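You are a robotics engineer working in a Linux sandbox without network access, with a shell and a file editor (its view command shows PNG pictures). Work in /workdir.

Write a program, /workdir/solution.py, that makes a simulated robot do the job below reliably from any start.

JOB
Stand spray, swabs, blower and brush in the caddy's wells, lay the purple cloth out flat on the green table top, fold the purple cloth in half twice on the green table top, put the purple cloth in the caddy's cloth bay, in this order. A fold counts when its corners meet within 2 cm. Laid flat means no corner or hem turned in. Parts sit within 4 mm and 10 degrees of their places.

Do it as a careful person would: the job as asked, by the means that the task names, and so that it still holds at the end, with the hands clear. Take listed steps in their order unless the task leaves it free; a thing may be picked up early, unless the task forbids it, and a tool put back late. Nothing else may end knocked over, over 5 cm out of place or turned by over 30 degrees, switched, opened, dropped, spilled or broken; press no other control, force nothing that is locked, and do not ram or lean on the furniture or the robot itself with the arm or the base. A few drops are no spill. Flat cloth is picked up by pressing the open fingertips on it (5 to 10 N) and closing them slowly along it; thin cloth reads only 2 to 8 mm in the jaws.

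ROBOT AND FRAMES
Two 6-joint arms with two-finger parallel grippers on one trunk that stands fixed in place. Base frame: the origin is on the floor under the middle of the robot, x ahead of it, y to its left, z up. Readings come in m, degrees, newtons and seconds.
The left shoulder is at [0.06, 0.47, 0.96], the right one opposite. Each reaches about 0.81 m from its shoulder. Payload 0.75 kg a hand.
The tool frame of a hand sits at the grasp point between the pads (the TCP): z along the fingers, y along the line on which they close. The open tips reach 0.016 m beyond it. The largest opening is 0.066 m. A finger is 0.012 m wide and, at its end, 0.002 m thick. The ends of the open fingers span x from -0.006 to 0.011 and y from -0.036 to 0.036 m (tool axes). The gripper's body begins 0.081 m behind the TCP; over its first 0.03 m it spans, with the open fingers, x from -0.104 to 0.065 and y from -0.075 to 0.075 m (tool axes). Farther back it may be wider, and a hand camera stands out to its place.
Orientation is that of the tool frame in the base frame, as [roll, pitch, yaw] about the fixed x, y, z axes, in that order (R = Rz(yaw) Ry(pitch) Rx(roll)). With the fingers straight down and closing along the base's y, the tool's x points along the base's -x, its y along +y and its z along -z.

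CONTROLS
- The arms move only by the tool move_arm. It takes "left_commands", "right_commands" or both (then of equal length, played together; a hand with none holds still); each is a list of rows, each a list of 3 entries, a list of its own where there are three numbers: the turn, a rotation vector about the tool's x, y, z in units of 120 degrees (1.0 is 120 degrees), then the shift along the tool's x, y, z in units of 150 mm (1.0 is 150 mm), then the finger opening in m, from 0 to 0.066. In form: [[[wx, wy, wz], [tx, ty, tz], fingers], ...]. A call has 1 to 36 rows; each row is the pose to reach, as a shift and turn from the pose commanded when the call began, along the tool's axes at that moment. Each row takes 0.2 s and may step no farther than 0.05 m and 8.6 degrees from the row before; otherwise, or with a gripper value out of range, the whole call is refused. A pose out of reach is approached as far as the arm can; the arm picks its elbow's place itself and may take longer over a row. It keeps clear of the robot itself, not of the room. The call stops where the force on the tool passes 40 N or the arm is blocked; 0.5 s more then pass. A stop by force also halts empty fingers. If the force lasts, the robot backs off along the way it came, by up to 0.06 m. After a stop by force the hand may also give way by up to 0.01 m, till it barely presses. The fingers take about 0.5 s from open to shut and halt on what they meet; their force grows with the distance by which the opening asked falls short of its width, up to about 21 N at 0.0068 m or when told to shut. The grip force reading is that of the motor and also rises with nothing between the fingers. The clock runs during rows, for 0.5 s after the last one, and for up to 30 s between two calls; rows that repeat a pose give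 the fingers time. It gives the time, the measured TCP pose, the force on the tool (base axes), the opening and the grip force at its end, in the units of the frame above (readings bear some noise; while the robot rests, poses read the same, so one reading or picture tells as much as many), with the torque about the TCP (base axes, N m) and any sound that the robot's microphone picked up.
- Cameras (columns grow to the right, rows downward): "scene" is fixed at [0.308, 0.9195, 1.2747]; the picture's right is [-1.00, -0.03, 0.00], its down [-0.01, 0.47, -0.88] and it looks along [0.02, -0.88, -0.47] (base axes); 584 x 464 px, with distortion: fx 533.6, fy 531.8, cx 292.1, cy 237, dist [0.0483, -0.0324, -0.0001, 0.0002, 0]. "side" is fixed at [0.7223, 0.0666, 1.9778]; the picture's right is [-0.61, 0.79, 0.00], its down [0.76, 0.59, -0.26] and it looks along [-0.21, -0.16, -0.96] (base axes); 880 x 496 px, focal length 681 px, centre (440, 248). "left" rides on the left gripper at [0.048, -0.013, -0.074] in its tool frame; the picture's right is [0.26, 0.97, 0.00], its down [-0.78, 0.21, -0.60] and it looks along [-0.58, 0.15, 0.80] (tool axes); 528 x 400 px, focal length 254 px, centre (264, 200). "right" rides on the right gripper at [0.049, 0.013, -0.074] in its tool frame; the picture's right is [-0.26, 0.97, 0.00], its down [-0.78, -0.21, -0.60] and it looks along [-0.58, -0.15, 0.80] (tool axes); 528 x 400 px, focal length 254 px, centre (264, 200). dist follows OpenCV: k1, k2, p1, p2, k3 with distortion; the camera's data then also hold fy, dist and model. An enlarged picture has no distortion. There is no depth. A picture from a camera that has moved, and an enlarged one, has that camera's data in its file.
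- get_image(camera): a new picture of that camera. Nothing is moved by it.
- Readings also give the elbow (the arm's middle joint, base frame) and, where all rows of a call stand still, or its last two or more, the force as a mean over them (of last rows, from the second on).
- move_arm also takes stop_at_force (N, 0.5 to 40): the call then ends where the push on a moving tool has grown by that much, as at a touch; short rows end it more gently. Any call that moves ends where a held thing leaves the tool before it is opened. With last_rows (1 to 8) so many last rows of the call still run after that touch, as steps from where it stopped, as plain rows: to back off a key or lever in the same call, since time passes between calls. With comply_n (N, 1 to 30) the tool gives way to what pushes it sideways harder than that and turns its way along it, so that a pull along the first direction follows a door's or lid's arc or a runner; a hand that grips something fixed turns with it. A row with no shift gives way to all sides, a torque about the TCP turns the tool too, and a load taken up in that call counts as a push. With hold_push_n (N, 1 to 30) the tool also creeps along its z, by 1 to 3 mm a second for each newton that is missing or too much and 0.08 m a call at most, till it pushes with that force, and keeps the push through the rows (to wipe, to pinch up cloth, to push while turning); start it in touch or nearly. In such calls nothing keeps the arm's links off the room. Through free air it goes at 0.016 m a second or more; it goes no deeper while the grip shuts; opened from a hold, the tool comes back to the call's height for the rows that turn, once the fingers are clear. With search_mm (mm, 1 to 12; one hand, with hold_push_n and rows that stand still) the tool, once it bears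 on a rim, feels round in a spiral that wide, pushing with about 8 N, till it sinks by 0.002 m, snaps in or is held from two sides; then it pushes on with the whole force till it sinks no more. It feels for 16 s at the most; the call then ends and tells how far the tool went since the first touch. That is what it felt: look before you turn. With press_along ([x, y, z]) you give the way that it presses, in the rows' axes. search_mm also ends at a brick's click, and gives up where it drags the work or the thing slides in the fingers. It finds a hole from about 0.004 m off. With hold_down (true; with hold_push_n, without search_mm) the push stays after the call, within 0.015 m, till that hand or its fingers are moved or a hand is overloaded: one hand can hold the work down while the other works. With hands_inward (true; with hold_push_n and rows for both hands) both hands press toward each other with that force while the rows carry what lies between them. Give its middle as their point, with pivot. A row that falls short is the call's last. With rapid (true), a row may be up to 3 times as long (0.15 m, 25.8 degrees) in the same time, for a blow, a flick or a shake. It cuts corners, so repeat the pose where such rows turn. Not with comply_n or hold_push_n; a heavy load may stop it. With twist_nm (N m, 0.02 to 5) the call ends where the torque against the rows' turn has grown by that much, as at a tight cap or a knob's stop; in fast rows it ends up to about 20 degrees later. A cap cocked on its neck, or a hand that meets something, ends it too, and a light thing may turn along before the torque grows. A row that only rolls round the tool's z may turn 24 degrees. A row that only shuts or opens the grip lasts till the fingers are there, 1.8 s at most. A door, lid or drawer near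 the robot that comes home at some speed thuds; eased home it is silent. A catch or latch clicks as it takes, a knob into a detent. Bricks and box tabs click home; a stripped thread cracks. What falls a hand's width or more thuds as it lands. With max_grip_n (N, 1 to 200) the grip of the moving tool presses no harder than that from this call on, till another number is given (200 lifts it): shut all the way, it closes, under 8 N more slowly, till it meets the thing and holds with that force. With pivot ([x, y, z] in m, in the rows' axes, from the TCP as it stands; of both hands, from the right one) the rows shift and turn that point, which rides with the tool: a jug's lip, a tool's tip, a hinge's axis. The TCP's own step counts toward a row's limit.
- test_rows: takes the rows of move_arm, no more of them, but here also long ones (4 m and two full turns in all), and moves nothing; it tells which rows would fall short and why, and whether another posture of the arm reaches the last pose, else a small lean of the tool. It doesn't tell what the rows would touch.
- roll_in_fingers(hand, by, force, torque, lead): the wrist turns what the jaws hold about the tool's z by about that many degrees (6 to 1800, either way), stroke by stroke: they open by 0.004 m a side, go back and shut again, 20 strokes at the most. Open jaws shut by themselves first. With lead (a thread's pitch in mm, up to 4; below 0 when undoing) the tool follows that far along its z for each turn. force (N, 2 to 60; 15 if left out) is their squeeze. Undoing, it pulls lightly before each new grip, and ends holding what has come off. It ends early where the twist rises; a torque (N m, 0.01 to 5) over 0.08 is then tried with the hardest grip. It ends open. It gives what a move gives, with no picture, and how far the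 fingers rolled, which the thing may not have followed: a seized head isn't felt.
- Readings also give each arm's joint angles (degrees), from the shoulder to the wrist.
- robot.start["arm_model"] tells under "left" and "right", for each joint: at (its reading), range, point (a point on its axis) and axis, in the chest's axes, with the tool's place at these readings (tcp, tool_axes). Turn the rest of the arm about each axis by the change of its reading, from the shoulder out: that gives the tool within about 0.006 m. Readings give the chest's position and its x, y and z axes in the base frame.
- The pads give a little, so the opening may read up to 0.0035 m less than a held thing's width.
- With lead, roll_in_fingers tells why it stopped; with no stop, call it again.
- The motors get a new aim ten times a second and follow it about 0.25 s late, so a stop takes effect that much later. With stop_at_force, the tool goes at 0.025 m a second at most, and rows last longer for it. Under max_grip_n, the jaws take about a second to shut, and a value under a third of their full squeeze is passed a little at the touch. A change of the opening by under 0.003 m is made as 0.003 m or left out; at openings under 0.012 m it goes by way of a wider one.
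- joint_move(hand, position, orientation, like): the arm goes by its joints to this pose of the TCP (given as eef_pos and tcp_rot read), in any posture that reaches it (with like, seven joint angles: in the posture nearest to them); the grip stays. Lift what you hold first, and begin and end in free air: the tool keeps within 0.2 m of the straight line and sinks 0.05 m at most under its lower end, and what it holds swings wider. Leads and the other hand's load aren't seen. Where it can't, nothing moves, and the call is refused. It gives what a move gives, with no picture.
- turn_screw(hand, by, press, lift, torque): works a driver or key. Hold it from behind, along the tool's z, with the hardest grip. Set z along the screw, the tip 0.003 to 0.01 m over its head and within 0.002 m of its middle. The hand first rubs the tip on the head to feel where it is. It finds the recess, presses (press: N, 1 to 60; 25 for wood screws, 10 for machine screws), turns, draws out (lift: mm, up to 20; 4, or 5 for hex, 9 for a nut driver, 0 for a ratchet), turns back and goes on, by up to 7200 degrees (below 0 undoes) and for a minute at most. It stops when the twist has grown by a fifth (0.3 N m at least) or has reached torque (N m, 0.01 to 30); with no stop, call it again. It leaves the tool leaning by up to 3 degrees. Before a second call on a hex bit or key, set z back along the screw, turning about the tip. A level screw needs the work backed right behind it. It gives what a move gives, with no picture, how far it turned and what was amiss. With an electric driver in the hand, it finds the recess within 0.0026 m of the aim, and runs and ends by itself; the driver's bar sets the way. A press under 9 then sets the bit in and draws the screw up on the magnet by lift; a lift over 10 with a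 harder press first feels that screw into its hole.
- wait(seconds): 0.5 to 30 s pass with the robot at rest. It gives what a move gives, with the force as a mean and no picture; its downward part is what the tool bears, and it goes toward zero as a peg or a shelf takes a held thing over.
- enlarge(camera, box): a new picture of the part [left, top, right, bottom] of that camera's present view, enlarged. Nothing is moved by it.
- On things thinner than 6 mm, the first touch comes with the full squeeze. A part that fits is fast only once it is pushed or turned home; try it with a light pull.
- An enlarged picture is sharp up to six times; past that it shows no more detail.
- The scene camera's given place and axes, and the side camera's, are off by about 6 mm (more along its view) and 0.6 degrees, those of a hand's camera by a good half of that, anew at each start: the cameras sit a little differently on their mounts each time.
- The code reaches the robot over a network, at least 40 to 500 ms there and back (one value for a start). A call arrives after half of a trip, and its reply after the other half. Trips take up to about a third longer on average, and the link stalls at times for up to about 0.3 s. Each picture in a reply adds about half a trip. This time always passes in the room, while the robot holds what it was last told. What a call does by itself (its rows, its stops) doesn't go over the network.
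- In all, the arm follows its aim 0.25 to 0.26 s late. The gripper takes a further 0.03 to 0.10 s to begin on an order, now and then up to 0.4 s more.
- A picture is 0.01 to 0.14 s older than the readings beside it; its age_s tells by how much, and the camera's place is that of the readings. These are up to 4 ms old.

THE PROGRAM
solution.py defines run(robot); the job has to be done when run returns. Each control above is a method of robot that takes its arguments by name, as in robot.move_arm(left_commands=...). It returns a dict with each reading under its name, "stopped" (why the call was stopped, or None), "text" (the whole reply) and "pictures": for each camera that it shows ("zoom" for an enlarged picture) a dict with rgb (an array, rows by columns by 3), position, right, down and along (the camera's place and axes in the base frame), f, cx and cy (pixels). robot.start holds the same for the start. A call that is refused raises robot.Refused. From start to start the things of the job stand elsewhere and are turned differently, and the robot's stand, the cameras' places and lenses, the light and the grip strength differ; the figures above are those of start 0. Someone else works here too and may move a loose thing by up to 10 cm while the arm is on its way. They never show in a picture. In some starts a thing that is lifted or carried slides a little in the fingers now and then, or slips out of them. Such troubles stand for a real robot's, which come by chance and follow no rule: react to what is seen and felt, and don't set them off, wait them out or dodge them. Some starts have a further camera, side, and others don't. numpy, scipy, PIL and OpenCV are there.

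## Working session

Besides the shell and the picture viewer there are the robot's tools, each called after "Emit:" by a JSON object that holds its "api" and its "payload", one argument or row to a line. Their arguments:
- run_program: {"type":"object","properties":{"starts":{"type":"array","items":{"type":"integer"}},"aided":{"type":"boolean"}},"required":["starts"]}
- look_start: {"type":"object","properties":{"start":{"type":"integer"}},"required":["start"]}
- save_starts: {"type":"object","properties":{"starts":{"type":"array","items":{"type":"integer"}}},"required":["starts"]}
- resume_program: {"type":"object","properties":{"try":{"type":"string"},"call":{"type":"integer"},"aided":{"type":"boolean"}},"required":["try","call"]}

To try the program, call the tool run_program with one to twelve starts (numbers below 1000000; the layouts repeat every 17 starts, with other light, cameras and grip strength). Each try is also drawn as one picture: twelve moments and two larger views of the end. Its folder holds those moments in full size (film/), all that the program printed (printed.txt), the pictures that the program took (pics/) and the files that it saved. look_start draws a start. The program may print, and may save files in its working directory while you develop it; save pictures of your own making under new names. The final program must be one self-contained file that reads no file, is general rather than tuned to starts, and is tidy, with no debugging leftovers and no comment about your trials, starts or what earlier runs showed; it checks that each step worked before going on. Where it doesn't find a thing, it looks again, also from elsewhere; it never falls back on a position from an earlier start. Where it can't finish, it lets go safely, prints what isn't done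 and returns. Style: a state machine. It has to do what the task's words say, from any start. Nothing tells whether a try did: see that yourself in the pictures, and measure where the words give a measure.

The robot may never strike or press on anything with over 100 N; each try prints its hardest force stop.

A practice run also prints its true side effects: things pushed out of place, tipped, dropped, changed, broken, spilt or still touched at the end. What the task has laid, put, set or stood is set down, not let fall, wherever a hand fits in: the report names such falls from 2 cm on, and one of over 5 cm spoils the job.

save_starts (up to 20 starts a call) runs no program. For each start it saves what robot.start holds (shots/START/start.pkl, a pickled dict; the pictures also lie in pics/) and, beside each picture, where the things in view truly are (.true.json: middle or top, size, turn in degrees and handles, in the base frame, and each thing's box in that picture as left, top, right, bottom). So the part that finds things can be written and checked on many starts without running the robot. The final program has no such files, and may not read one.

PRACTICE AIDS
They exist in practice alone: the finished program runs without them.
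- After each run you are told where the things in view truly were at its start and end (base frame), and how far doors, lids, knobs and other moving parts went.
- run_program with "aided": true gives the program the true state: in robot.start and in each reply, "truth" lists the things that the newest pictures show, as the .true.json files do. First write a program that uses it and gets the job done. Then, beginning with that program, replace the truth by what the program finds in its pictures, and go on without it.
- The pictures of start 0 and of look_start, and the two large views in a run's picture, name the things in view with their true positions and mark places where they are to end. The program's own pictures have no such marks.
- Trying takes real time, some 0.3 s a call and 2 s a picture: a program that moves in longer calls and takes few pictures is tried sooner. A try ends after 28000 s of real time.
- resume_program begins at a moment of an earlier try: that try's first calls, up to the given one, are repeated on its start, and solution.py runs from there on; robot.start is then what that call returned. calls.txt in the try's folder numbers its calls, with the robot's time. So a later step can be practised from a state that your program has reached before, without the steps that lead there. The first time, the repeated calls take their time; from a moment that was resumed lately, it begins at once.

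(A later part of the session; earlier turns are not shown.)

```bash
cd /workdir && cat src/h_fold.py
```

```text
# ------------------------------------------------------------------ folding the cloth

class Folder:
    """Folds the cloth: lifts it by its middle line, so that the halves hang alike, and draws it onto the table."""

    WIDE = 0.06         # the opening with which two layers are pinched
    AROUND = 0.05       # the opening with which the closed edge is taken
    BITE = 0.03         # how far within that edge the inner fingertip starts
    HIGH = 0.17         # how high the hands hold a hanging half
    DESCENT = ((0.18, 0.16), (0.15, 0.125), (0.1, 0.08), (0.04, 0.035), (0.0, 0.014))   # way left, and height

    def __init__(self, spreader):
        self.spreader, self.hands, self.site, self.arms = spreader, spreader.hands, spreader.site, spreader.arms

    # ---- where to take hold

    def grips(self, places, gap, turning=0, tilt=0):
        """For each hand a pose on the table, with the jaws across the line between the places; or None."""
        line, choices = heading(places[1] - places[0]), []
        for hand, place in zip(HANDS, places):
            wrists = {yaw: wrap(yaw - self.arms[hand].bearing(place)) for yaw in (line, line + 180)}
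            options = [((wrist / 300) ** 2 + (lean / 60) ** 2, turn(at(np.radians(tilt) * direction(line), 0)) @ hand_axes(yaw, lean))
                       for yaw, wrist in wrists.items() if max(abs(wrist), abs(wrist + turning)) < 145
                       for lean in self.hands.LEANS]
            choices.append([(cost, tip_pose(at(place, TABLE_Z), R)) for cost, R in options
                            if self.hands.can_press(hand, [place], R, gap)])
            if not choices[-1]:
                return None
        return self.best_pair(choices)

    def best_pair(self, choices):
        """Of each hand's choices of (cost, pose), the cheapest two that keep the hands apart; or None."""
        pairs = sorted(itertools.product(*choices), key=lambda pair: pair[0][0] + pair[1][0])
        return next(((a, b) for (_, a), (_, b) in pairs
                     if self.hands.apart(a, b) and self.hands.apart(a, b.shifted(0.04 * UP))), None)

    @staticmethod
    def across(sheet, side, insets):
        """Two places on the line from the middle of a side to the middle of the opposite one."""
        a, b = sheet.on_side(side), sheet.on_side(side + 2)
        return np.array([a + insets[0] * unit(b - a), b + insets[1] * unit(a - b)])

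    def first_grips(self, sheet, shift=0):
        for side in sheet.side_facing(direction(100)), sheet.side_facing(direction(190)):
            places = self.across(sheet, side, (0.016, 0.016)) + shift
            poses = self.grips(places, self.hands.GAP, wrap(-heading(places[1] - places[0])))
            if poses:
                return poses
        return None

    def second_grips(self, sheet, shift=0):
        return self.grips(self.across(sheet, sheet.side_facing(direction(90)), (0.02, 0.024)) + shift, self.WIDE)

    def around(self, hand, point, inward):
        """Poses with one fingertip on the table beyond a point of an edge, and the other on the layers."""
        place = point + (self.BITE - self.AROUND / 2) * inward
        tilt = turn(0.004 / self.AROUND * np.cross(at(inward, 0), UP))
        for yaw, lean in itertools.product(heading(inward) + np.array([90, -90]), self.hands.LEANS):
            R, wrist = tilt @ hand_axes(yaw, lean), wrap(yaw - self.arms[hand].bearing(place))
            if abs(wrist) < 145 and self.hands.can_press(hand, [place], R, self.AROUND):
                # The hands lean apart already, as they must in the bay.
                leaning = R[1, 2] - (0.6 if hand == "right" else -0.3)
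                yield (wrist / 300) ** 2 + 4 * leaning ** 2, tip_pose(at(place, TABLE_Z), R)

    def last_grips(self, sheet, shift=0):
        """For each hand a pose around the near edge, the closed one; or None."""
        side = sheet.side_facing(direction(180))
        a, b = sheet.on_side(side, 0.13) + shift, sheet.on_side(side, 0.87) + shift
        return self.best_pair([list(self.around(hand, point, direction(heading(b - a) + 90)))
                               for hand, point in zip(HANDS, (a, b))])

    def slide_for(self, sheet, grips):
        """The slide that brings the grips within reach; it takes the cloth over the table's edge only if it must."""
        spreader = self.spreader
        for overhang, gap in itertools.product((-0.04, -0.03, -0.01, 0.01, 0.025, 0.045), (0.026, 0.016, 0.04)):
            x = max(spreader.edge - overhang, Site.STAND_X + 0.03) - sheet.outline[:, 0].min()
            beside = sheet.outline[:, 0] + x > self.site.caddy.pose.p[0] - Caddy.HALF[0] - 0.015
            by = np.array([x, spreader.wall - gap - sheet.outline[beside, 1].max()])
            if all(grips(sheet, by + slack) for slack in ((0, 0), (0.004, -0.004), (0, 0.003))):
                return by
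        raise Trouble("the hands cannot both get to the cloth")

    def within_reach(self, sheet, grips):
        """The poses in which to take hold, after sliding the cloth nearer if need be."""
        for _ in range(3):
            poses = grips(sheet)
            if poses:
                return poses
            by = self.slide_for(sheet, grips)
            ahead = min(0.4 * ((sheet.outline - sheet.middle) @ unit(by)).max(), 0.06)
            self.hands.drag(sheet.middle + ahead * unit(by), by)
            cloth = self.hands.scan(flat=True)
            was, sheet = sheet, sheet.moved_onto(cloth, by, self.spreader.edge)
            DEV.show("   nearer", by, "misfit %.4f" % sheet.misfit); DEV.sheet(self.site, Sheet(cloth))  # DEV
            if sheet.misfit > 0.008:
                break
            if cloth.outline[:, 0].min() > self.spreader.edge and abs(cloth.area / was.area - 1) < 0.03:
                sheet = Sheet(cloth)
        raise Trouble("the cloth could not be slid within reach")

    # ---- drawing it down

    def carry(self, marks, most=45):
        """Takes what both hands hold through marks of (the left hand's place, the heading of their line, height)."""
        a, b = (self.arms[hand].pose.tip[:2] for hand in HANDS)
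        axes, span = [steeper(self.arms[hand].pose.R, most) for hand in HANDS], norm(b - a) + 0.004
        marks = [(a, heading(b - a), 0.08), (a, heading(b - a), self.HIGH)] + marks
        way = [self.hands.both_aloft([at(place + aside * direction(line), TABLE_Z + height) for aside in (0, span)],
                                     [spin(line - heading(b - a)) @ R for R in axes]) for place, line, height in marks]
        DEV.way(self, way)  # DEV
        self.hands.together(way[:2])
        DEV.snap("up", "scene"); DEV.show("   widths", [a.width for a in self.arms.values()])  # DEV
        self.hands.together(way[2:3], rest=8)
        self.hands.together(way[3:], step=0.02)
        DEV.snap("down", "scene")  # DEV
        self.hands.release(*HANDS)

    # ---- the steps

    def fold_once(self, sheet):
        """Leaves a strip that runs away from the robot, its closed edge toward the caddy."""
        hands = self.hands
        hands.pinch_ridge(self.within_reach(sheet, self.first_grips), hands.GAP, within=0.001)
        a, b = (self.arms[hand].pose.tip[:2] for hand in HANDS)
        goal = np.array([max(self.spreader.edge, Site.STAND_X + 0.07) + 0.03, self.spreader.lane])
        start, line = goal - (0, self.DESCENT[0][0]), heading(b - a)
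        self.carry([(a + share * (start - a), line * (1 - share), self.HIGH) for share in (0.25, 0.5, 0.75, 1)]
                   + [(goal - (0, left), 0, height) for left, height in self.DESCENT], most=10)
        hands.middle = goal + (0.14, -0.06)

    def fold_again(self, sheet):
        """Leaves a square with its newly closed edge toward the robot."""
        hands = self.hands
        hands.pinch_ridge(self.within_reach(sheet, self.second_grips), self.WIDE)
        goal = np.array([max(self.spreader.edge, Site.STAND_X + 0.04) + 0.068, self.spreader.lane])
        self.carry([(goal + (left, 0), -90, height) for left, height in self.DESCENT])
        hands.middle = goal + (0.05, -0.055)

    def stow(self, sheet):
        """Takes the folded cloth by its closed edge, sets its open edge down in the bay and lays it back from there."""
        hands, caddy = self.hands, self.site.caddy
        poses = self.within_reach(sheet, self.last_grips)
        hands.pinch_ridge(poses, self.AROUND, still=direction(heading(poses[1].tip - poses[0].tip) + 90))
        aside = Caddy.BAY[1] - 0.006 + np.array([0.5, -0.5]) * hands.span()
        axes = self.arms["right"].pose.R
        far = next((x for x in (0.08, 0.07) if hands.aloft("right", caddy.pose.point([x, aside[1], 0.125]), axes).R[2, 2] < -0.4), 0.06)
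        way = ((0, 0.17), (0, 0.135), (0.03, 0.11), (0.07, 0.072), (0.11, 0.04), (0.13, 0.02))
        self.carry([(caddy.pose.point([far - back, aside[0], 0])[:2], np.degrees(caddy.place[2]) - 90, height) for back, height in way])
        hands.middle = caddy.pose.point([*Caddy.BAY, 0])[:2]

    def fetch(self, cloth):
        """Takes the cloth out of the bay again and puts it on the table."""
        place = cloth.inside(self.site.caddy.pose.point([*Caddy.BAY, 0])[:2], 0.025)
        poses = (tip_pose(at(place, TABLE_Z + Caddy.FLOOR_Z), hand_axes(yaw, lean))
                 for lean in self.hands.LEANS for yaw in (-45, -70, -20))
        pose = next((pose for pose in poses if self.site.allows("left", pose.shifted(-0.013 * UP), pose.shifted(0.04 * UP))
                     and self.hands.clear(pose.shifted(0.008 * UP), self.hands.GAP)), None)
        if pose is None:
            raise GiveUp("the cloth cannot be taken out of the caddy")
        self.site.use("left")
        self.hands.pinch("left", pose, direction(180))
        self.hands.rise(0.1, "left")
        self.spreader.put_down()
```

```bash
cd /workdir && cat src/g_spread.py src/z_job.py
```

```text
# ------------------------------------------------------------------ laying the cloth out flat

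class Spreader:
    """Opens the cloth: hangs it from two corners and draws it onto the table over the near edge."""

    def __init__(self, hands):
        self.hands, self.site, self.arms = hands, hands.site, hands.arms
        self.smoothed = []      # the corners that were smoothed since the cloth was laid: (place, what it lacked)
        self.tried = []         # the pairs of places at which the cloth could not be lifted
        self.shifts = 0         # how often it was slid since it was lifted

    @property
    def edge(self):
        return max(self.site.table.low[0], Site.STAND_X) + 0.007

    @property
    def brink(self):
        """The x at which the cloth hangs before it is drawn onto the table."""
        return max(self.edge - 0.06, Site.STAND_X + 0.022)

    @property
    def wall(self):
        """The y at which the caddy begins."""
        return self.site.caddy.pose.point(np.r_[Caddy.HALF, 0] * [[1, -1, 0], [-1, -1, 0]])[:, 1].min()

    @property
    def lane(self):
        """The y along which the left hand draws the cloth, past the caddy."""
        return self.wall - 0.046

    def choose_pairs(self, cloth):
        """Pairs of corners for the left and the right hand, the likeliest ends of one hem first.

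        Best, the cloth lies to the right of the way from one to the other: it is then laid with the same face up.
        Of a cloth that was laid before, the left hem is taken: what the hands spoilt then comes to hang free.
        """
        ways = (160, 55), (55, -55), (-160, -55), (125, -125), (90, -90)
        pairs = [(cloth.extreme(a, 0.03), cloth.extreme(b, 0.03)) for a, b in ways]
        if cloth.area < 0.3 * CLOTH_SIDE ** 2:
            left, right = cloth.extreme(80, 0.06), cloth.extreme(-110, 0.075)
            far = cloth.between(left, right)
            pairs = [(far, right), (left, far)][::1 if far.quality > 0.1 else -1] + [(left, right)] + pairs
        pairs = [(left, right) for left, right in pairs if 0.1 < norm(left.tip - right.tip) < 1.08 * CLOTH_SIDE]
        return sorted(pairs, key=lambda pair: sum(norm(pair[0].tip - a) + norm(pair[1].tip - b) < 0.04 for a, b in self.tried))

    def plan_pinches(self, left, right):
        """For each hand a pose to take its corner in, and how it turns to bring the hem in line; or None.

        The jaws close along the hem, so that the hem stays straight between the hands.
        """
        line, choices = unit(right.tip - left.tip), []
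        for hand, corner, aside in zip(HANDS, (left, right), (0.0, 0.24)):
            hem = max((side * hem for hem in corner.hems for side in (-1, 1)), key=lambda hem: hem @ line)
            way, arm, yaws = heading(hem if corner.quality > 0.3 else line), self.arms[hand], []
            by = wrap(-90 - way)
            for side, off in itertools.product((90, -90), (0, -15, 15, -30, 30)):
                first = wrap(way + side + off - arm.bearing(corner.tip))
                last = first + arm.bearing(corner.tip) + by - arm.bearing((self.edge + 0.2, self.lane - aside))
                if abs(first) < 158 and abs(last) < 150:
                    yaws.append(((off / 25) ** 2 + (first / 250) ** 2 + (last / 100) ** 2, way + side + off))
            choices.append([(cost, pose, by) for cost, pose in itertools.islice(self.hands.pinches(hand, corner, yaws), 16)])
            if not choices[-1]:
                return None
        pairs = sorted(itertools.product(*choices), key=lambda pair: pair[0][0] + pair[1][0])
        return next(((a[1:], b[1:]) for a, b in pairs[:120] if self.hands.apart(a[1].shifted(0.04 * UP), b[1])), None)

    def shift_for(self, cloth, corners):
        """A slide and turn that keep the cloth on the free table and let the hands take two corners; or None."""
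        steps, front = np.arange(-0.4, 0.4, 0.02), self.site.caddy.pose.p[0] - Caddy.HALF[0]
        moves = []
        for angle in (0, -15, 15, -30, 30):
            shifts = np.array(list(itertools.product(steps, steps, [angle])))
            points = cloth.moved(cloth.outline[::10], (0, 0, angle)) + shifts[:, None, :2]
            moves += list(shifts[(points[..., 0].min(1) > max(self.edge, Site.STAND_X + 0.03) + 0.006)
                                 & ((points - (front, self.wall)).min(2).max(1) < -0.015)])

        def moved(move):
            return [Corner(cloth.moved(corner.tip, move), direction(heading(corner.inward) + move[2]), corner.quality)
                    for corner in corners]

        def strain(move):
            reaches = [norm(corner.tip - arm.shoulder[:2]) for corner, arm in zip(moved(move), self.arms.values())]
            return (0.05 * norm(move[:2]) + (move[2] / 200) ** 2
                    + 10 * norm(np.maximum(np.subtract(reaches, (0.59, 0.66)), 0)) ** 2)

        def works(move):
            return self.plan_pinches(*moved(move))

        first = next(filter(works, sorted(moves, key=strain)[:16]), None)
        if first is None:
            return None
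        move = np.mean([move for move in moves if norm(move - first) < 0.03 and works(move)], axis=0)
        return move if norm(move) > 0.012 else None

    def shift(self, cloth, move):
        """Slides and turns the whole cloth, by a spot from which it trails along like that."""
        DEV.show("   shift", move)  # DEV
        self.shifts += 1
        way = unit(move[:2])
        ahead = 0.55 * ((cloth.outline - cloth.middle) @ way).max()
        aside = np.clip(0.14 * cloth.area * np.radians(move[2]) / max(norm(move[:2]), 0.01), -0.09, 0.09)
        spot = cloth.inside(cloth.middle + ahead * way + aside * direction(heading(way) - 90), 0.03)
        self.hands.drag(spot, cloth.moved(spot, move) - spot, move[2])

    def hang(self, corners, plan):
        """Lifts the cloth by two corners and stretches it. Returns the hands' axes and their distance."""
        hands = self.hands
        hands.make_way()
        for hand, corner, (pose, _) in zip(HANDS, corners, plan):
            hands.pinch(hand, pose, corner.inward)
        a, b = (self.arms[hand].pose.tip[:2] for hand in HANDS)
        goal, by, way = np.array([self.edge + 0.1, self.lane - 0.02]), wrap(-90 - heading(b - a)), []
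        for share, height in ((0.05, 0.1), (0.3, 0.2), (0.65, 0.29), (1, 0.34)):
            tip = at(a + share * (goal - a), TABLE_Z + height)
            line = at(direction(heading(b - a) + share * by), 0) * min(norm(b - a), 0.21)
            axes = [spin(share * own) @ steeper(pose.R, 45 - 25 * share) for pose, own in plan]
            way.append(hands.both_aloft((tip, tip + line), axes))
        hands.together(way)
        return axes, hands.stretch() - 0.004

    def lay(self, axes, span, overturned):
        """Draws the hanging cloth onto the table, away from the robot; the table's edge opens what is curled under."""
        hands, edge, brink = self.hands, self.edge, self.brink
        if brink < edge:
            way, far = [(brink, 0.34), (brink, 0.2), (brink, 0.06), (edge + 0.02, 0.04), (edge + 0.1, 0.03)], edge + 0.325
        else:
            way = [(brink + x, height) for x, height in ((0, 0.34), (0, 0.3), (0.05, 0.22), (0.13, 0.13), (0.22, 0.05))]
            far = brink + 0.315

        def places(x):
            return [np.array([x, self.wall - 0.03 - hands.GAP - aside]) for aside in (0, span)]

        for x in np.arange(far, way[-1][0], -0.012):
            level = [hands.level_like(hand, [place, place + (0, 0.025 * side)], R)
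                     for hand, place, R, side in zip(HANDS, places(x), axes, (1, -1))]
            if all(R is not None for R in level):
                end = [tip_pose(at(place, TABLE_Z + 0.012), R) for place, R in zip(places(x), level)]
                if hands.apart(*end):
                    break
        else:
            x, overturned = way[-1][0] + 0.04, True
            end = hands.both_aloft([at(place, TABLE_Z + 0.016) for place in places(x)], axes)
        DEV.snap("hang", "scene")  # DEV
        hands.together([hands.both_aloft([at(place, TABLE_Z + height) for place in places(mark)], axes)
                        for mark, height in way] + [[pose.shifted(0.012 * UP) for pose in end], end])
        DEV.snap("laid"); DEV.show("   laid", overturned, "short %.3f" % (far - x), "t", DEV.time)  # DEV
        hands.middle = np.mean(places(x - 0.1), 0)
        for hand, outward in () if overturned else (("right", direction(-90)), ("left", direction(90))):
            hands.unpinch(hand, outward)
        DEV.snap("unpinched")  # DEV
        hands.release("right")
        self.draw_on(places(x - 0.008), np.array([far - x, 0]))

    def draw_on(self, places, rest):
        """Takes the left hand off the hem between two places; if it was too short, the right draws the cloth on."""
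        hands, pose = self.hands, None
        for share in (0.5, 0.65, 0.8, 1) if norm(rest) > 0.01 else ():
            place = places[0] + share * (places[1] - places[0])
            poses = (tip_pose(at(place, TABLE_Z), R) for yaw in (0, 15, 30, 50)
                     for R in hands.levels("right", [place, place + rest], yaw))
            pose = next((pose for pose in poses if all(hands.apart(self.arms["left"].pose.shifted(a * UP), pose.shifted(b * UP))
                                                       for a, b in ((0, 0), (0, 0.1), (0.06, 0)))), None)
            if pose:
                hands.touch("right", pose, hands.GAP, 3)
                break
        hands.release("left")
        if pose:
            hands.slide("right", rest)
            hands.middle = hands.middle + rest

    def open_out(self, cloth):
        """One step toward an open cloth: slides it within reach, or hangs and lays it."""
        over = self.edge + 0.004 - cloth.outline[:, 0].min()
        if over > 0 and self.shifts < 5:
            hangs = np.ptp(cloth.outline[cloth.outline[:, 0] < self.edge + 0.004, 1])
            self.shift(cloth, np.array([min(over + 0.03 + 0.3 * hangs, 0.12), 0, 0]))
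            return
        pairs = self.choose_pairs(cloth)
        for may_shift in self.shifts < 3, self.shifts < 6:
            for left, right in pairs:
                plan = self.plan_pinches(left, right)
                DEV.show("   pair", DEV.which(self.site, left), DEV.which(self.site, right), plan is not None)  # DEV
                if plan:
                    self.tried.append((left.tip, right.tip))
                    self.shifts = 0
                    overturned = (cloth.middle - left.tip) @ direction(heading(right.tip - left.tip) + 90) > 0
                    axes, span = self.hang((left, right), plan)
                    if span > CLOTH_SIDE - 0.025:   # these are opposite corners: it would only be laid doubled
                        self.put_down()
                    else:
                        self.lay(axes, span, overturned)
                    self.tried, self.smoothed = [], []
                    return
                by = self.shift_for(cloth, (left, right)) if may_shift else None
                if by is not None:
                    self.shift(cloth, by)
                    return
        self.shifts = 0
        self.shift(cloth, at(np.array([self.edge + 0.17, self.lane - 0.15]) - cloth.middle, -20))

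    def rough_corners(self, sheet):
        """The corners that are turned in or stand up, and that smoothing has not yet failed to help."""
        rough = []
        for k, tip in enumerate(sheet.corners if sheet.open else []):
            before = [lack for way, lack in self.smoothed if way @ unit(tip - sheet.middle) > 0.8]
            helped = not before or len(before) < 3 and sheet.lacks[k] < before[-1] - 0.004
            if helped and (sheet.lacks[k] > Sheet.ROUND or sheet.raised[k] > 0.005):
                rough.append(k)
        return rough

    def smooth(self, cloth, sheet):
        """Sweeps the rough corners outward, from behind where their tips lie if they are turned in."""
        done, corners = False, self.rough_corners(sheet)
        for k in corners:
            out, first = unit(sheet.corners[k] - sheet.middle), max(2 * sheet.lacks[k] + 0.018, 0.045)
            if self.hands.smooth(sheet.corners[k] - first * out, out):
                DEV.show("   smoothed", k, "%.3f" % first)  # DEV
                if first > 0.062:
                    self.hands.smooth(sheet.corners[k] - 0.048 * out, out)
                self.smoothed.append((out, sheet.lacks[k]))
                done = True
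        if not done and sheet.outline[:, 1].max() > self.wall - 0.09:
            self.shift(cloth, np.array([0, self.wall - 0.11 - sheet.outline[:, 1].max(), 0]))
        elif not done:
            self.smoothed += [(unit(sheet.corners[k] - sheet.middle), 0.0) for k in corners]

    def put_down(self):
        """Lets go of the cloth, wherever the hands are; a hand that holds it aloft first lays it on the table."""
        hands = self.hands
        aloft = [hand for hand, arm in self.arms.items()
                 if hands.holds(hand) and (arm.pose.tip[2] > TABLE_Z + 0.06 or arm.pose.tip[0] < self.edge + 0.08)]
        for hand, arm in self.arms.items():
            arm.aim = arm.read
            if hand not in aloft[-1:] and (arm.opening < 0.02 or arm.pose.tip[2] < TABLE_Z + 0.1):
                hands.release(hand)
        if hands.span() < 0.3:
            hands.part()
        for hand in aloft[-1:]:
            pose, y = self.arms[hand].pose, self.lane - (0.05 if hand == "left" else 0.15)
            self.site.use(hand)
            way = ((pose.tip, 0.34), ((self.edge + 0.06, y), 0.34), ((self.edge + 0.16, y), 0.12), ((self.edge + 0.22, y), 0.025))
            self.site.move(hand, *[hands.aloft(hand, at(place, TABLE_Z + height), steeper(pose.R, 10)) for place, height in way])
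            hands.release(hand)
            hands.middle = np.array([self.edge + 0.15, y])
# ------------------------------------------------------------------ the job

class Job:
    """The state machine. Each state is a method that returns the next state, or None at the end."""

    def __init__(self, robot):
        self.site = Site(Rig(robot))
        self.stocker = Stocker(self.site)
        self.hands = ClothHands(self.site)
        self.spreader = Spreader(self.hands)
        self.folder = Folder(self.spreader)
        self.name = self.near = None    # the thing that is being put away, and where it was last
        self.cloth = self.sheet = None  # the cloth as it was last seen
        self.folds = 0                  # how many folds were begun since it lay flat
        self.stowed = False
        self.visits = collections.Counter()

    def count(self, what, limit):
        """Gives up when the same thing has been tried too often."""
        self.visits[what] += 1
        if self.visits[what] > limit:
            raise GiveUp(f"too many tries to {what}")

    def run(self, state):
        while state:
            DEV.state(self, state)  # DEV
            try:
                state = state()
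            except GiveUp as reason:
                print("giving up:", reason)
                state = self.give_up
            except (Trouble, ArithmeticError, LookupError, ValueError) as trouble:
                print("trouble:", trouble)
                None if isinstance(trouble, Trouble) else DEV.show(_tb.format_exc())  # DEV
                state = self.recover

    def survey(self):
        self.site.survey()
        self.stocker.take_stock()
        return self.next_thing

    def next_thing(self):
        self.name = next((name for name in SHAPES if name not in self.stocker.seated), None)
        if self.name is None:
            return self.finish if self.stowed else self.inspect
        self.near = None
        return self.pick if self.name in self.site.things else self.seek

    def seek(self):
        self.count(f"find the {self.name}", 8)
        self.stocker.seek(self.name, self.near)
        return self.pick

    def pick(self):
        self.count(f"pick up the {self.name}", 9)
        thing = self.site.things[self.name]
        self.near = thing.along(0.04)
        hand, grasp = self.stocker.plan_pick(thing)
        DEV.show("   grasp", hand, "yaw %.0f lean %.0f" % (lean_and_yaw(grasp.R)[1], np.degrees(norm(lean_and_yaw(grasp.R)[0]))))  # DEV
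        return self.seat if self.stocker.pick(hand, self.name, grasp) else self.seek

    def seat(self):
        stocker = self.stocker
        for _ in range(2):
            goal = stocker.fit_to_seat(stocker.hand, stocker.held)
            if goal is None:
                break
            stocker.carry(goal)
            if stocker.seat():
                stocker.let_go()
                return self.check_seat
        return self.set_aside

    def check_seat(self):
        stocker, well = self.stocker, self.site.caddy.well(self.name)
        if stocker.is_seated(self.name, self.site.look("left")) or stocker.is_seated(self.name, stocker.glance(well)):
            stocker.seated.append(self.name)
            return self.next_thing
        self.near = well
        return self.seek

    def set_aside(self):
        """Puts the held thing down where it can be taken with a better grasp."""
        stocker = self.stocker
        near = self.site.arms[stocker.hand].pose.p
        goal = (stocker.fit_to_stand(stocker.hand, stocker.held, near)
                or stocker.fit_to_lay(stocker.hand, stocker.held, near))
        if goal is None:
            raise GiveUp(f"there is no place to put the {self.name} down")
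        self.near = goal.p
        stocker.set_down(goal)
        return self.seek

    def recover(self):
        """After a stop or a loss: goes on from what the hand now holds."""
        self.count("recover", 25)
        stocker = self.stocker
        if self.site.table is None:
            return self.survey
        if self.name is None:
            self.spreader.put_down()
            return self.check_wells if self.stowed else self.inspect
        if stocker.hand and self.site.arms[stocker.hand].width > 0.003:
            stocker.feel_and_see()
            stocker.lift(0.06)
            return self.seat
        if stocker.hand:
            self.near = self.site.arms[stocker.hand].pose.p
            stocker.hand = stocker.held = None
        for hand, arm in self.site.arms.items():
            if arm.pose.tip[2] < Site.SAFE_Z - 0.02:
                self.site.rig.go(hand, arm.drawn_in(stocker.backed_off(self.site.rig.aimed(hand), 0.12)), step=0.025)
        thing = self.site.things.get(self.name)
        if thing and norm((thing.foot - self.site.caddy.well(self.name))[:2]) < 0.01:
            return self.check_seat
        return self.seek

    def inspect(self):
        """Looks at the cloth, and goes on from the shape that it has."""
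        self.count("get the cloth into shape", 45)
        self.cloth = self.hands.scan(flat=self.folds > 0)
        self.sheet = Sheet(self.cloth)
        DEV.sheet(self.site, self.sheet)  # DEV
        if self.site.caddy.beyond_bay(self.cloth.middle[None])[0] < 0:
            return self.check_bay
        while self.folds and not self.sheet.folded(self.folds):
            self.folds -= 1
        if self.folds:
            return self.fold if self.folds == 1 else self.stow
        if self.spreader.rough_corners(self.sheet):
            return self.smooth
        return self.fold if self.sheet.flat else self.spread

    def spread(self):
        self.spreader.open_out(self.cloth)
        return self.inspect

    def smooth(self):
        self.spreader.smooth(self.cloth, self.sheet)
        return self.inspect

    def fold(self):
        self.folds += 1
        (self.folder.fold_once if self.folds == 1 else self.folder.fold_again)(self.sheet)
        return self.inspect

    def stow(self):
        self.folder.stow(self.sheet)
        return self.check_bay

    def check_bay(self):
        self.count("put the cloth in the bay", 6)
        self.cloth = self.hands.scan(flat=True, hand="left", z=CLOTH_Z + Caddy.FLOOR_Z)
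        self.stocker.follow_caddy(self.cloth.views[0])
        self.sheet = Sheet(self.cloth)
        beyond = self.site.caddy.beyond_bay(self.cloth.outline)
        DEV.sheet(self.site, self.sheet); DEV.show("   beyond bay %.4f" % beyond.max(), self.site.caddy.place)  # DEV
        if beyond.min() > 0:
            return self.inspect
        self.stowed = self.folds == 2 and beyond.max() < 0.004 and self.sheet.folded(2)
        return self.check_wells if self.stowed else self.fetch

    def fetch(self):
        self.folds = 0
        self.folder.fetch(self.cloth)
        return self.inspect

    def check_wells(self):
        """Makes sure that the work with the cloth has left the four things in their wells."""
        stocker, doubtful = self.stocker, list(self.stocker.seated)
        for aside in (80, 50, 0, -50):
            view = doubtful and stocker.glance(self.site.caddy.pose.point([0, Caddy.WELL_Y, 0]), (aside, 0))
            doubtful = [name for name in doubtful if view and not stocker.is_seated(name, view)]
        for name in doubtful:
            stocker.seated.remove(name)
            del self.site.things[name]
        return self.next_thing

    def finish(self):
        for hand in HANDS:
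            self.site.park(hand)
        return None

    def give_up(self):
        """Lets go safely and tells what is not done."""
        for step in self.set_aside if self.stocker.hand else self.spreader.put_down, self.finish:
                step()
        undone = [f"the {name} is not in its well" for name in SHAPES if name not in self.stocker.seated]
        undone += ["the cloth is not folded twice"] * (self.folds < 2) + ["the cloth is not in its bay"] * (not self.stowed)
        print("not done:", "; ".join(undone) or "the last check")
        return None


def run(robot):
    job = Job(robot)
    job.run(job.survey)
```

```bash
cd /workdir && cat src/c_survey.py src/e_clothsight.py
```

```text
# ------------------------------------------------------------------ getting to know the place

# points on the outside of a gripper, tool frame
HAND_BODY = np.array([[x, y, z] for x, y, z in
                      [(0.065, 0.0, -0.075), (0.03, 0.075, -0.081), (0.03, -0.075, -0.081), (-0.04, 0.075, -0.081),
                       (-0.04, -0.075, -0.081), (-0.104, 0.03, -0.081), (-0.104, -0.03, -0.081),
                       (-0.14, 0.03, -0.14), (-0.14, -0.03, -0.14), (-0.11, 0.0, -0.2), (0.04, 0.0, -0.14),
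                       (0.04, 0.0, -0.2)]])


@functools.lru_cache(64)
def hand_skin(opening):
    """Points all over the fingers and the lower side of a gripper, tool frame."""
    back = np.linspace(0, 0.097, 9)
    fingers = [np.c_[x, side * y, 0.016 - back] for side in (-1, 1)
               for x in (-0.006 - 0.15 * back, 0.011 + 0.15 * back)
               for y in (opening / 2 + 0 * back, opening / 2 + 0.003 + 0.36 * back)]
    rail = [(x, y, -0.081) for x in np.linspace(-0.04, 0.03, 5) for y in np.linspace(-0.075, 0.075, 11)]
    bracket = [(x, y, -0.081) for x in np.linspace(-0.104, -0.055, 4) for y in np.linspace(-0.03, 0.03, 5)]
    camera = [(x, y, -0.068) for x in (0.04, 0.055, 0.068) for y in np.linspace(-0.036, 0.036, 5)]
    return np.concatenate(fingers + [rail, bracket, camera, HAND_BODY])


class Site:
    """What is known of the place, and the free moves within it."""

    SAFE_Z = TABLE_Z + 0.19
    STAND_X, STAND_Z = 0.18, 0.833      # the front and the top of the plate that the arms stand on

    def __init__(self, rig):
        self.rig, self.arms = rig, rig.arms
        self.caddy = self.table = None
        self.plain = {hand: View(rig.start["pictures"][hand]) for hand in HANDS}
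        self.fingers = {}
        self.views = []
        self.things = {}
        self.balance = {hand: np.ones(3, np.float32) for hand in HANDS}

    def look(self, hand, around=None):
        """A picture from the hand, enlarged to the given points if there are any."""
        arm = self.arms[hand]
        box = None
        if around is not None:
            pixels = self.plain[hand].placed(arm.camera(arm.q, arm.read @ arm.mount)).project(around)
            size = np.array(self.plain[hand].rgb.shape[1::-1])
            half = np.clip((np.ptp(pixels, axis=0) / size).max(), 0.2, 1.0) * size / 2
            middle = np.clip((pixels.min(0) + pixels.max(0)) / 2, half, size - half)
            box = np.r_[middle - half, middle + half]
        view = self.rig.look(hand, box)
        view.balance = self.balance[hand]
        if hand in self.fingers:
            fingers = np.uint8(self.fingers[hand])
            if view.width < OPEN - 0.003:
                cv2.fillConvexPoly(fingers, cv2.convexHull(cv2.findNonZero(fingers)), 1)
            scale = view.f / self.plain[hand].f
            shift = view.centre - scale * self.plain[hand].centre
            view.hidden = cv2.warpAffine(fingers, np.c_[scale * np.eye(2), shift],
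                                         view.rgb.shape[1::-1], flags=cv2.INTER_NEAREST) > 0
        return view

    def clear_of_walls(self, pose, gap=0.015):
        body = pose.point(HAND_BODY)
        if self.table is None:
            return body[:, 0].max() < self.caddy.pose.p[0] + 0.22
        return body[:, 0].max() < self.table.high[0] - gap and body[:, 1].min() > self.table.low[1] + gap

    def clear_of_stand(self, pose, opening, gap=0.01):
        body = pose.point(hand_skin(opening))
        return bool(np.all((body[:, 0] > self.STAND_X + gap) | (body[:, 2] > self.STAND_Z + gap)))

    def reaches(self, hand, pose, margin):
        """Whether the arm gets to the pose, with the back of its elbow off the side wall."""
        q = self.arms[hand].posture(pose, margin)
        if q is None or self.table is None:
            return q is not None
        joints = self.arms[hand].chain(q)[1]
        return joints[2, 1] - 0.11 * unit((joints[4] - joints[2])[:2])[1] > self.table.low[1] + 0.02

    def allows(self, hand, *poses, opening=OPEN, margin=3.0):
        return all(self.clear_of_walls(pose) and self.clear_of_stand(pose, opening) and self.reaches(hand, pose, margin)
                   for pose in poses)

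    def room(self, points, but=None):
        """How far the points keep from the caddy and from the things."""
        local = self.caddy.pose.local(points)
        tray = np.linalg.norm(np.maximum(abs(local) - [*Caddy.HALF, Caddy.INSERT_Z], 0), axis=1).min()
        return min([tray] + [thing.gap(points) for name, thing in self.things.items() if name != but])

    def move(self, hand, *poses, **options):
        stopped = self.rig.go(hand, *poses, **options)
        if stopped:
            raise Trouble(f"the {hand} hand was stopped on its way ({stopped})")
        arm = self.arms[hand]
        if norm(arm.read.p - arm.aim.p) > 0.035:
            arm.aim = arm.read
            raise Trouble(f"the {hand} hand did not get where it was sent")

    def travel(self, hand, pose, opening=None, height=SAFE_Z, step=0.045):
        """Goes to the pose, by way of a safe height."""
        arm, here = self.arms[hand], self.rig.aimed(hand)
        way = []
        if norm(here.tip[:2] - pose.tip[:2]) > 0.03:
            for end in (here, pose):
                if end.tip[2] < height - 0.01:
                    way.append(arm.drawn_in(end.shifted(UP * (height - end.tip[2]))))
        self.move(hand, *way, pose, opening=opening, step=step)

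    def park(self, hand):
        tip = [0.33, 0.44 * np.sign(self.arms[hand].shoulder[1]), TABLE_Z + 0.3]
        if norm(self.arms[hand].pose.tip - tip) > 0.03:
            self.travel(hand, tip_pose(tip, hand_axes(0)), opening=OPEN)

    def use(self, hand):
        """Gets the other hand out of this one's way."""
        self.park("left" if hand == "right" else "right")

    def viewpoint(self, hand, target, yaw, lean, distance):
        """A pose from which the hand's camera shows the target beyond the fingertips."""
        axes = hand_axes(yaw, lean)
        line = unit([-0.3, 0.0, 1.0])
        return Pose(target - axes @ (self.arms[hand].mount.p + distance * line), axes)

    def survey(self):
        """Finds caddy and table, and learns from the caddy how far off the arms' readings are."""
        self.caddy = self.find_caddy()
        sightings, corners = [], {}
        for hand in HANDS:
            self.use(hand)
            views = []
            for pose in self.caddy_viewpoints(hand):
                self.travel(hand, pose)
                views.append(self.look(hand))
            fingers = finger_pixels(views)
            self.fingers[hand] = ndimage.binary_dilation(fingers, iterations=3)
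            corners[hand] = (views[0], finger_corners(self.arms[hand], views[0], fingers))
            green = np.median(np.concatenate([view.rgb[is_green(view.rgb)] for view in views]), axis=0)
            self.balance[hand] = np.float32(TABLE_TINT / green)
            for view in views:
                view.hidden, view.balance = self.fingers[hand], self.balance[hand]
            if hand == "left":
                self.caddy = Caddy.search(views) or self.caddy
            fits = [fit for fit in (self.caddy.align(v, Caddy.WELLS) for v in views) if fit]
            if len(fits) < 4:
                raise Trouble(f"the {hand} camera did not see the caddy well")
            sightings += fits
            self.views += views
        self.caddy = calibrate(self.arms, self.caddy, sightings, corners)
        self.refresh_views()
        fits = [fit for fit in (self.caddy.align(v, Caddy.WELLS, rough=False) for v in self.views) if fit]
        self.caddy = calibrate(self.arms, self.caddy, fits, corners)
        self.refresh_views()
        DEV.show("calib", len(sightings), len(fits), self.caddy.place)  # DEV
        DEV.show("calib miss", np.array([np.median(abs(m(v.placed(v.arm.camera(v.q, v.read)), self.caddy))) for v, m in fits]))  # DEV
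        for tip, yaw in (([0.3, -0.25, 0.36], 10), ([0.3, -0.38, 0.36], -40)):
            self.travel("right", tip_pose(np.add(tip, UP * TABLE_Z), hand_axes(yaw)))
            self.views.append(self.look("right"))
        self.table = Table(self.views, self.caddy)
        [DEV.view("survey", v) for v in self.views]  # DEV
        DEV.show("table", self.table.low, self.table.high)  # DEV

    def refresh_views(self):
        for view in self.views:
            view.pose = view.arm.camera(view.q, view.read)

    def find_caddy(self):
        caddy = Caddy.search(list(self.plain.values()))
        if caddy is None:
            for hand in HANDS:
                self.park(hand)
            height, width = self.rig.start["pictures"]["scene"]["rgb"].shape[:2]
            caddy = Caddy.search([self.rig.look("scene", (0, 0, width, height))])
        if caddy is None:
            raise Trouble("the caddy was not found")
        return caddy

    def caddy_viewpoints(self, hand):
        """Poses from which the hand sees the caddy, as different from each other as they can be."""
        arm, poses = self.arms[hand], []
        target = self.caddy.pose.p
        for swing in range(-80, 81, 20):
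            for lean in (-15, 0, 15, 30, 45):
                for distance in (0.29, 0.35, 0.42, 0.5):
                    pose = self.viewpoint(hand, target, arm.bearing(target) + swing, lean, distance)
                    if (pose.tip[2] > self.SAFE_Z - 0.02 and pose.p[0] > 0.27 and abs(pose.p[1]) < 0.4
                            and pose.p[1] * np.sign(arm.shoulder[1]) > -0.12 and self.allows(hand, pose)):
                        poses.append(pose)
        if len(poses) < 5:
            raise Trouble(f"the {hand} hand cannot get a view of the caddy")
        angles = np.array([arm.solve(pose) for pose in poses]) * [2, 2, 2, 1.5, 1.5, 0.7]
        chosen = [int(np.argmax(np.linalg.norm(angles - angles.mean(0), axis=1)))]
        while len(chosen) < min(8, len(poses)):
            chosen.append(int(np.linalg.norm(angles[:, None] - angles[chosen], axis=2).min(1).argmax()))
        return [poses[i] for i in sorted(chosen)]
# ------------------------------------------------------------------ seeing the cloth

CLOTH_Z = TABLE_Z + 0.002
CLOTH_SIDE = 0.31


def purpleness(view):
    """Near 1 on the cloth, 0 off it, passing through one half at its edge."""
    r, g, b, _ = shares(view.rgb * (view.balance / view.balance.mean()), 0.6)
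    near = ndimage.binary_dilation(ndimage.binary_opening((b - g > 0.05) & (r - g > 0.015)), iterations=4)
    return np.clip(0.5 + ((r + b) / 2 - g - 0.01) / 0.08, 0, 1) * near


class Corner:
    """A point of the cloth's outline that sticks out."""

    def __init__(self, tip, inward, quality):
        self.tip, self.inward, self.quality = tip, inward, quality

    @property
    def hems(self):
        return [direction(heading(self.inward) + side) for side in (-45, 45)]


class Footprint:
    """Where the cloth lies: the part of a level plane that no view shows bare."""

    def __init__(self, views, middle, half, cell=0.001, z=CLOTH_Z):
        self.views, self.cell, self.origin, self.z = views, cell, np.asarray(middle)[:2] - half, z
        steps = np.arange(int(2 * half / cell)) * cell
        grid = np.stack(np.broadcast_arrays(self.origin[0] + steps[None], self.origin[1] + steps[:, None], z), -1)
        self.layers = np.array([view.sample(purpleness(view), grid) for view in views])
        self.seen = np.array([view.sample(~view.hidden, grid) > 0.99 for view in views])
        self.pictures = [view.sample(view.rgb, grid) for view in views]
        self.known = self.seen.any(0)
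        level = np.where(self.seen, self.layers, 1).min(0) * self.known
        labels, count = ndimage.label(ndimage.binary_closing(level > 0.5, iterations=2))
        sizes = np.bincount(labels.ravel())[1:]
        self.mask = ndimage.binary_fill_holes(labels == 1 + sizes.argmax()) if count else labels > 0
        self.area = self.mask.sum() * cell ** 2
        self.found = self.area > 3e-4
        if self.found:
            contour = max(cv2.findContours(np.uint8(self.mask), cv2.RETR_EXTERNAL, cv2.CHAIN_APPROX_NONE)[0], key=len)
            self.outline = self.evenly(self.origin + contour[:, 0] * cell)
            self.middle = self.origin + np.array(ndimage.center_of_mass(self.mask))[::-1] * cell

    def registered_views(self):
        """The views, each shifted by the few millimetres that make it agree with the others on a flat outline."""
        widths, seen = self.margins
        shared = seen.all(0)
        if shared.mean() < 0.5:
            return self.views
        views = []
        for view, own in zip(self.views, widths[:, shared] - widths[:, shared].mean(0)):
            shift = least_squares(lambda d: self.normals[shared] @ d - own, [0, 0], loss="cauchy", f_scale=0.001).x
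            views.append(view.placed(view.pose.shifted(at(-np.clip(shift, -0.005, 0.005), 0))))
        return views

    @staticmethod
    def evenly(points):
        """The closed line again, counter-clockwise, with a point every millimetre."""
        points = ndimage.gaussian_filter1d(points, 1.0, axis=0, mode="wrap")
        if cv2.contourArea(np.float32(points), True) < 0:
            points = points[::-1]
        points = np.r_[points, points[:1]]
        length = np.r_[0, np.cumsum(np.linalg.norm(np.diff(points, axis=0), axis=1))]
        marks = np.arange(0, length[-1], 0.001)
        return np.c_[np.interp(marks, length, points[:, 0]), np.interp(marks, length, points[:, 1])]

    def read(self, image, points):
        cells = (np.asarray(points, float) - self.origin) / self.cell
        return ndimage.map_coordinates(np.asarray(image, np.float32), [cells[..., 1], cells[..., 0]], order=1)

    @property
    def unseen(self):
        """The points of the outline beyond which nothing was seen."""
        return self.outline[self.read(ndimage.binary_erosion(self.known, iterations=3), self.outline) < 0.5]

    def normals(self):
        along = np.roll(self.outline, -5, 0) - np.roll(self.outline, 5, 0)
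        return np.c_[along[:, 1], -along[:, 0]] / np.maximum(np.linalg.norm(along, axis=1, keepdims=True), 1e-9)

    def rim(self, by):
        """Points, a centimetre apart, that lie so far outside the outline."""
        return self.outline[::10] + by * self.normals[::10]

    def margins(self):
        """For each view and each point of the outline: how far out the cloth shows, and whether that was seen."""
        strips = self.outline[:, None] + np.arange(-0.003, 0.015, 0.001)[:, None] * self.normals[:, None]
        return (np.array([self.read(layer, strips).sum(1) * 0.001 for layer in self.layers]),
                np.array([self.read(seen, strips).min(1) > 0.5 for seen in self.seen]))

    def blur(self):
        """For each point of the outline, how far the views disagree on it. They agree only at the table's level."""
        widths, seen = self.margins
        spread = np.where(seen, widths, 0).max(0) - np.where(seen, widths, 1).min(0)
        return ndimage.median_filter(np.maximum(spread, 0), 9, mode="wrap")

    def inside(self, point, depth):
        """The place nearest to a point that lies so deep within the outline, or as deep as any."""
        depths = ndimage.distance_transform_edt(self.mask) * self.cell
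        places = self.origin + np.argwhere(depths >= min(depth, 0.8 * depths.max()))[:, ::-1] * self.cell
        return places[np.linalg.norm(places - point, axis=1).argmin()]

    def moved(self, points, move):
        """Where points of the cloth get to when it is slid and turned by (x, y, degrees)."""
        return self.middle + move[:2] + (points - self.middle) @ spin(move[2])[:2, :2].T

    def index(self, point):
        return int(np.linalg.norm(self.outline - point, axis=1).argmin())

    def extreme(self, facing, within=0.02):
        """The point that sticks out farthest toward a heading, or a likely true corner near it."""
        i = int((self.outline @ direction(facing)).argmax())
        tip = self.outline[i]
        near = [corner for corner in self.corners if norm(corner.tip - tip) < (within if corner.quality > 0.1 else 0.02)]
        blunt = Corner(tip, unit(self.outline.take([i - 30, i + 30], 0, mode="wrap").mean(0) - tip), 0.0)
        return max(near, key=lambda corner: corner.quality - 5 * norm(corner.tip - tip), default=blunt)

    def between(self, a, b):
        """The likeliest true corner to the left of the way from one corner to another."""
        aside = heading(b.tip - a.tip) + 90
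        likely = (corner for corner in self.corners
                  if corner.quality > 0.1 and (corner.tip - a.tip) @ direction(aside) > 0.03 and norm(corner.tip - b.tip) > 0.1)
        return next(likely, None) or self.extreme(aside)

    def corners(self, leg=22):
        """The points that stick out, the likeliest true corner first."""
        line, count = self.outline, len(self.outline)
        before, after = line - np.roll(line, 12, 0), np.roll(line, -12, 0) - line
        bend = np.arctan2(before[:, 0] * after[:, 1] - before[:, 1] * after[:, 0], (before * after).sum(1))
        peaks = np.nonzero((bend > 0.7) & (bend == ndimage.maximum_filter1d(bend, 21, mode="wrap")))[0]
        corners = []
        for i in peaks:
            sides, crooked = [], 0.0
            for sign in (-1, 1):
                points = line[(i + sign * np.arange(4, leg + 1)) % count]
                way = np.linalg.svd(points - points.mean(0))[2][0]
                way *= np.sign(way @ (points[-1] - points[0]))
                crooked = max(crooked, np.std((points - points.mean(0)) @ [way[1], -way[0]]))
                sides.append((points.mean(0), way))
            (p, a), (q, b) = sides
            angle = np.degrees(np.arccos(np.clip(a @ b, -1, 1)))
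            if not 30 < angle < 140:
                continue
            tip = p + a * np.linalg.solve(np.c_[a, -b], q - p)[0]
            blunt = max(np.linalg.norm(line - tip, axis=1).min() - 0.002, 0)
            faults = [(angle - 90) / 12, blunt / 0.002, crooked / 0.0012,
                      self.raised(tip, a, b) / 0.004, self.uneven(tip, a, b) / 0.08]
            corners.append(Corner(tip, unit(a + b), np.exp(-0.5 * norm(faults) ** 2)))
        return sorted(corners, key=lambda c: -c.quality)

    def raised(self, tip, a, b):
        """How much the views disagree about a corner's two edges: they agree only at the table's level."""
        worst = 0.0
        for along, other in ((a, b), (b, a)):
            out = -unit(other - along * (other @ along))
            strip = tip + np.arange(0.002, 0.02, 0.002)[:, None, None] * along + np.arange(-0.003, 0.015, 0.001)[:, None] * out
            widths = [self.read(layer, strip).sum(1).mean() * 0.001
                      for layer, seen in zip(self.layers, self.seen) if self.read(seen, strip).min() > 0.5]
            if widths:
                worst = max(worst, np.ptp(widths))
        return worst

    def uneven(self, tip, a, b):
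        """How much the shade varies within a corner; a single flat layer is evenly lit."""
        u, v = np.meshgrid(*[np.arange(0.004, 0.024, 0.001)] * 2)
        patch = tip + u[..., None] * a + v[..., None] * b
        shades = [self.read(cv2.GaussianBlur(picture[..., 1], (0, 0), 1.0), patch)
                  for picture, seen in zip(self.pictures, self.seen) if self.read(seen, patch).min() > 0.5]
        return float(np.median([s.std() / (s.mean() + 5) for s in shades])) if shades else 0.1


class Sheet:
    """The four-sided shape of cloth that lies open or folded. Its corners run counter-clockwise."""

    ROUND = 0.0105      # how much a corner may lack without being turned in

    def __init__(self, cloth):
        angle = cv2.minAreaRect(np.float32(cloth.outline))[2]
        lines = [self.hem(cloth, angle + 90 * k) for k in range(4)]
        self.corners = np.array([np.linalg.solve([a[0], b[0]], [a[1], b[1]]) for a, b in zip(lines[-1:] + lines, lines)])
        self.sides = np.linalg.norm(np.roll(self.corners, -1, 0) - self.corners, axis=1)
        self.area, self.fill = cloth.area, cloth.area / cv2.contourArea(np.float32(self.corners))
        self.outline, self.normals = cloth.outline, cloth.normals
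        # how much is missing at each corner, and how far it stands up
        self.lacks = np.array([((cloth.outline - tip) @ unit(self.middle - tip)).min() for tip in self.corners])
        self.raised = np.array([np.sort(cloth.blur.take(cloth.index(tip) + np.arange(-25, 26), mode="wrap"))[-18]
                                for tip in self.corners])

    @staticmethod
    def hem(cloth, facing):
        """The straight side that faces about this way: its outward normal, and its offset along that."""
        points = cloth.outline[cloth.normals @ direction(facing) > 0.8]
        if len(points) < 20:
            return direction(facing), (cloth.outline @ direction(facing)).max()
        normals = direction(facing + np.arange(-12, 12.1, 0.5)).T
        offsets = normals @ points.T
        marks = offsets.max(1)[:, None] - np.arange(0, 0.03, 0.001)
        beyond = offsets[:, None] - marks[..., None]
        support = np.exp(-0.5 * (beyond / 0.002) ** 2).sum(2) - (beyond > 0.005).sum(2)
        i, j = np.unravel_index(support.argmax(), support.shape)
        return normals[i], marks[i, j] + np.mean(beyond[i, j][abs(beyond[i, j]) < 0.004])

    @property
    def middle(self):
        return self.corners.mean(0)

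    @property
    def open(self):
        """Whether it is spread to about its full size, though corners may be turned in."""
        return self.sides.min() > 0.9 * CLOTH_SIDE and self.fill > 0.92 and self.lacks.max() < 0.055

    @property
    def flat(self):
        return self.sides.min() > 0.95 * CLOTH_SIDE and self.area > 0.965 * CLOTH_SIDE ** 2 and self.lacks.max() < self.ROUND

    def folded(self, times):
        """Whether it has the size of the cloth folded in half so often; layers that don't meet make it larger."""
        sizes = np.sort([self.sides[::2].mean(), self.sides[1::2].mean()])
        excess = sizes - CLOTH_SIDE * np.array([0.5, 1 / times])
        return self.fill > 0.9 and excess.min() > -0.025 and excess.max() < 0.025

    def side_facing(self, way):
        """The number of the side that faces most this way. Side k runs from corner k to the next."""
        return int(np.argmax([unit(self.on_side(k) - self.middle) @ way for k in range(4)]))

    def on_side(self, k, share=0.5):
        return self.corners[k % 4] + share * (self.corners[(k + 1) % 4] - self.corners[k % 4])

    def moved_onto(self, cloth, by, edge):
        """The same shape after a slide of about `by`, fitted to as much of it as lies beyond the table's edge."""
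        def placed(x, points):
            return self.middle + by + x[:2] + (points - self.middle) @ spin(x[2] * 200)[:2, :2].T

        keep = np.nonzero(self.outline[:, 0] + by[0] > edge + 0.03)[0][::4]
        depth = (ndimage.distance_transform_edt(cloth.mask) - ndimage.distance_transform_edt(~cloth.mask)) * cloth.cell
        x = np.zeros(3)
        for scale in (0.01, 0.002):
            x = least_squares(lambda x: cloth.read(depth, placed(x, self.outline[keep])), x, loss="cauchy",
                              f_scale=scale, diff_step=None, jac="3-point", x_scale=0.01).x
        other = copy.copy(self)
        other.corners, other.outline = placed(x, self.corners), placed(x, self.outline)
        other.misfit = np.percentile(abs(cloth.read(depth, other.outline[keep])), 85)
        return other
```

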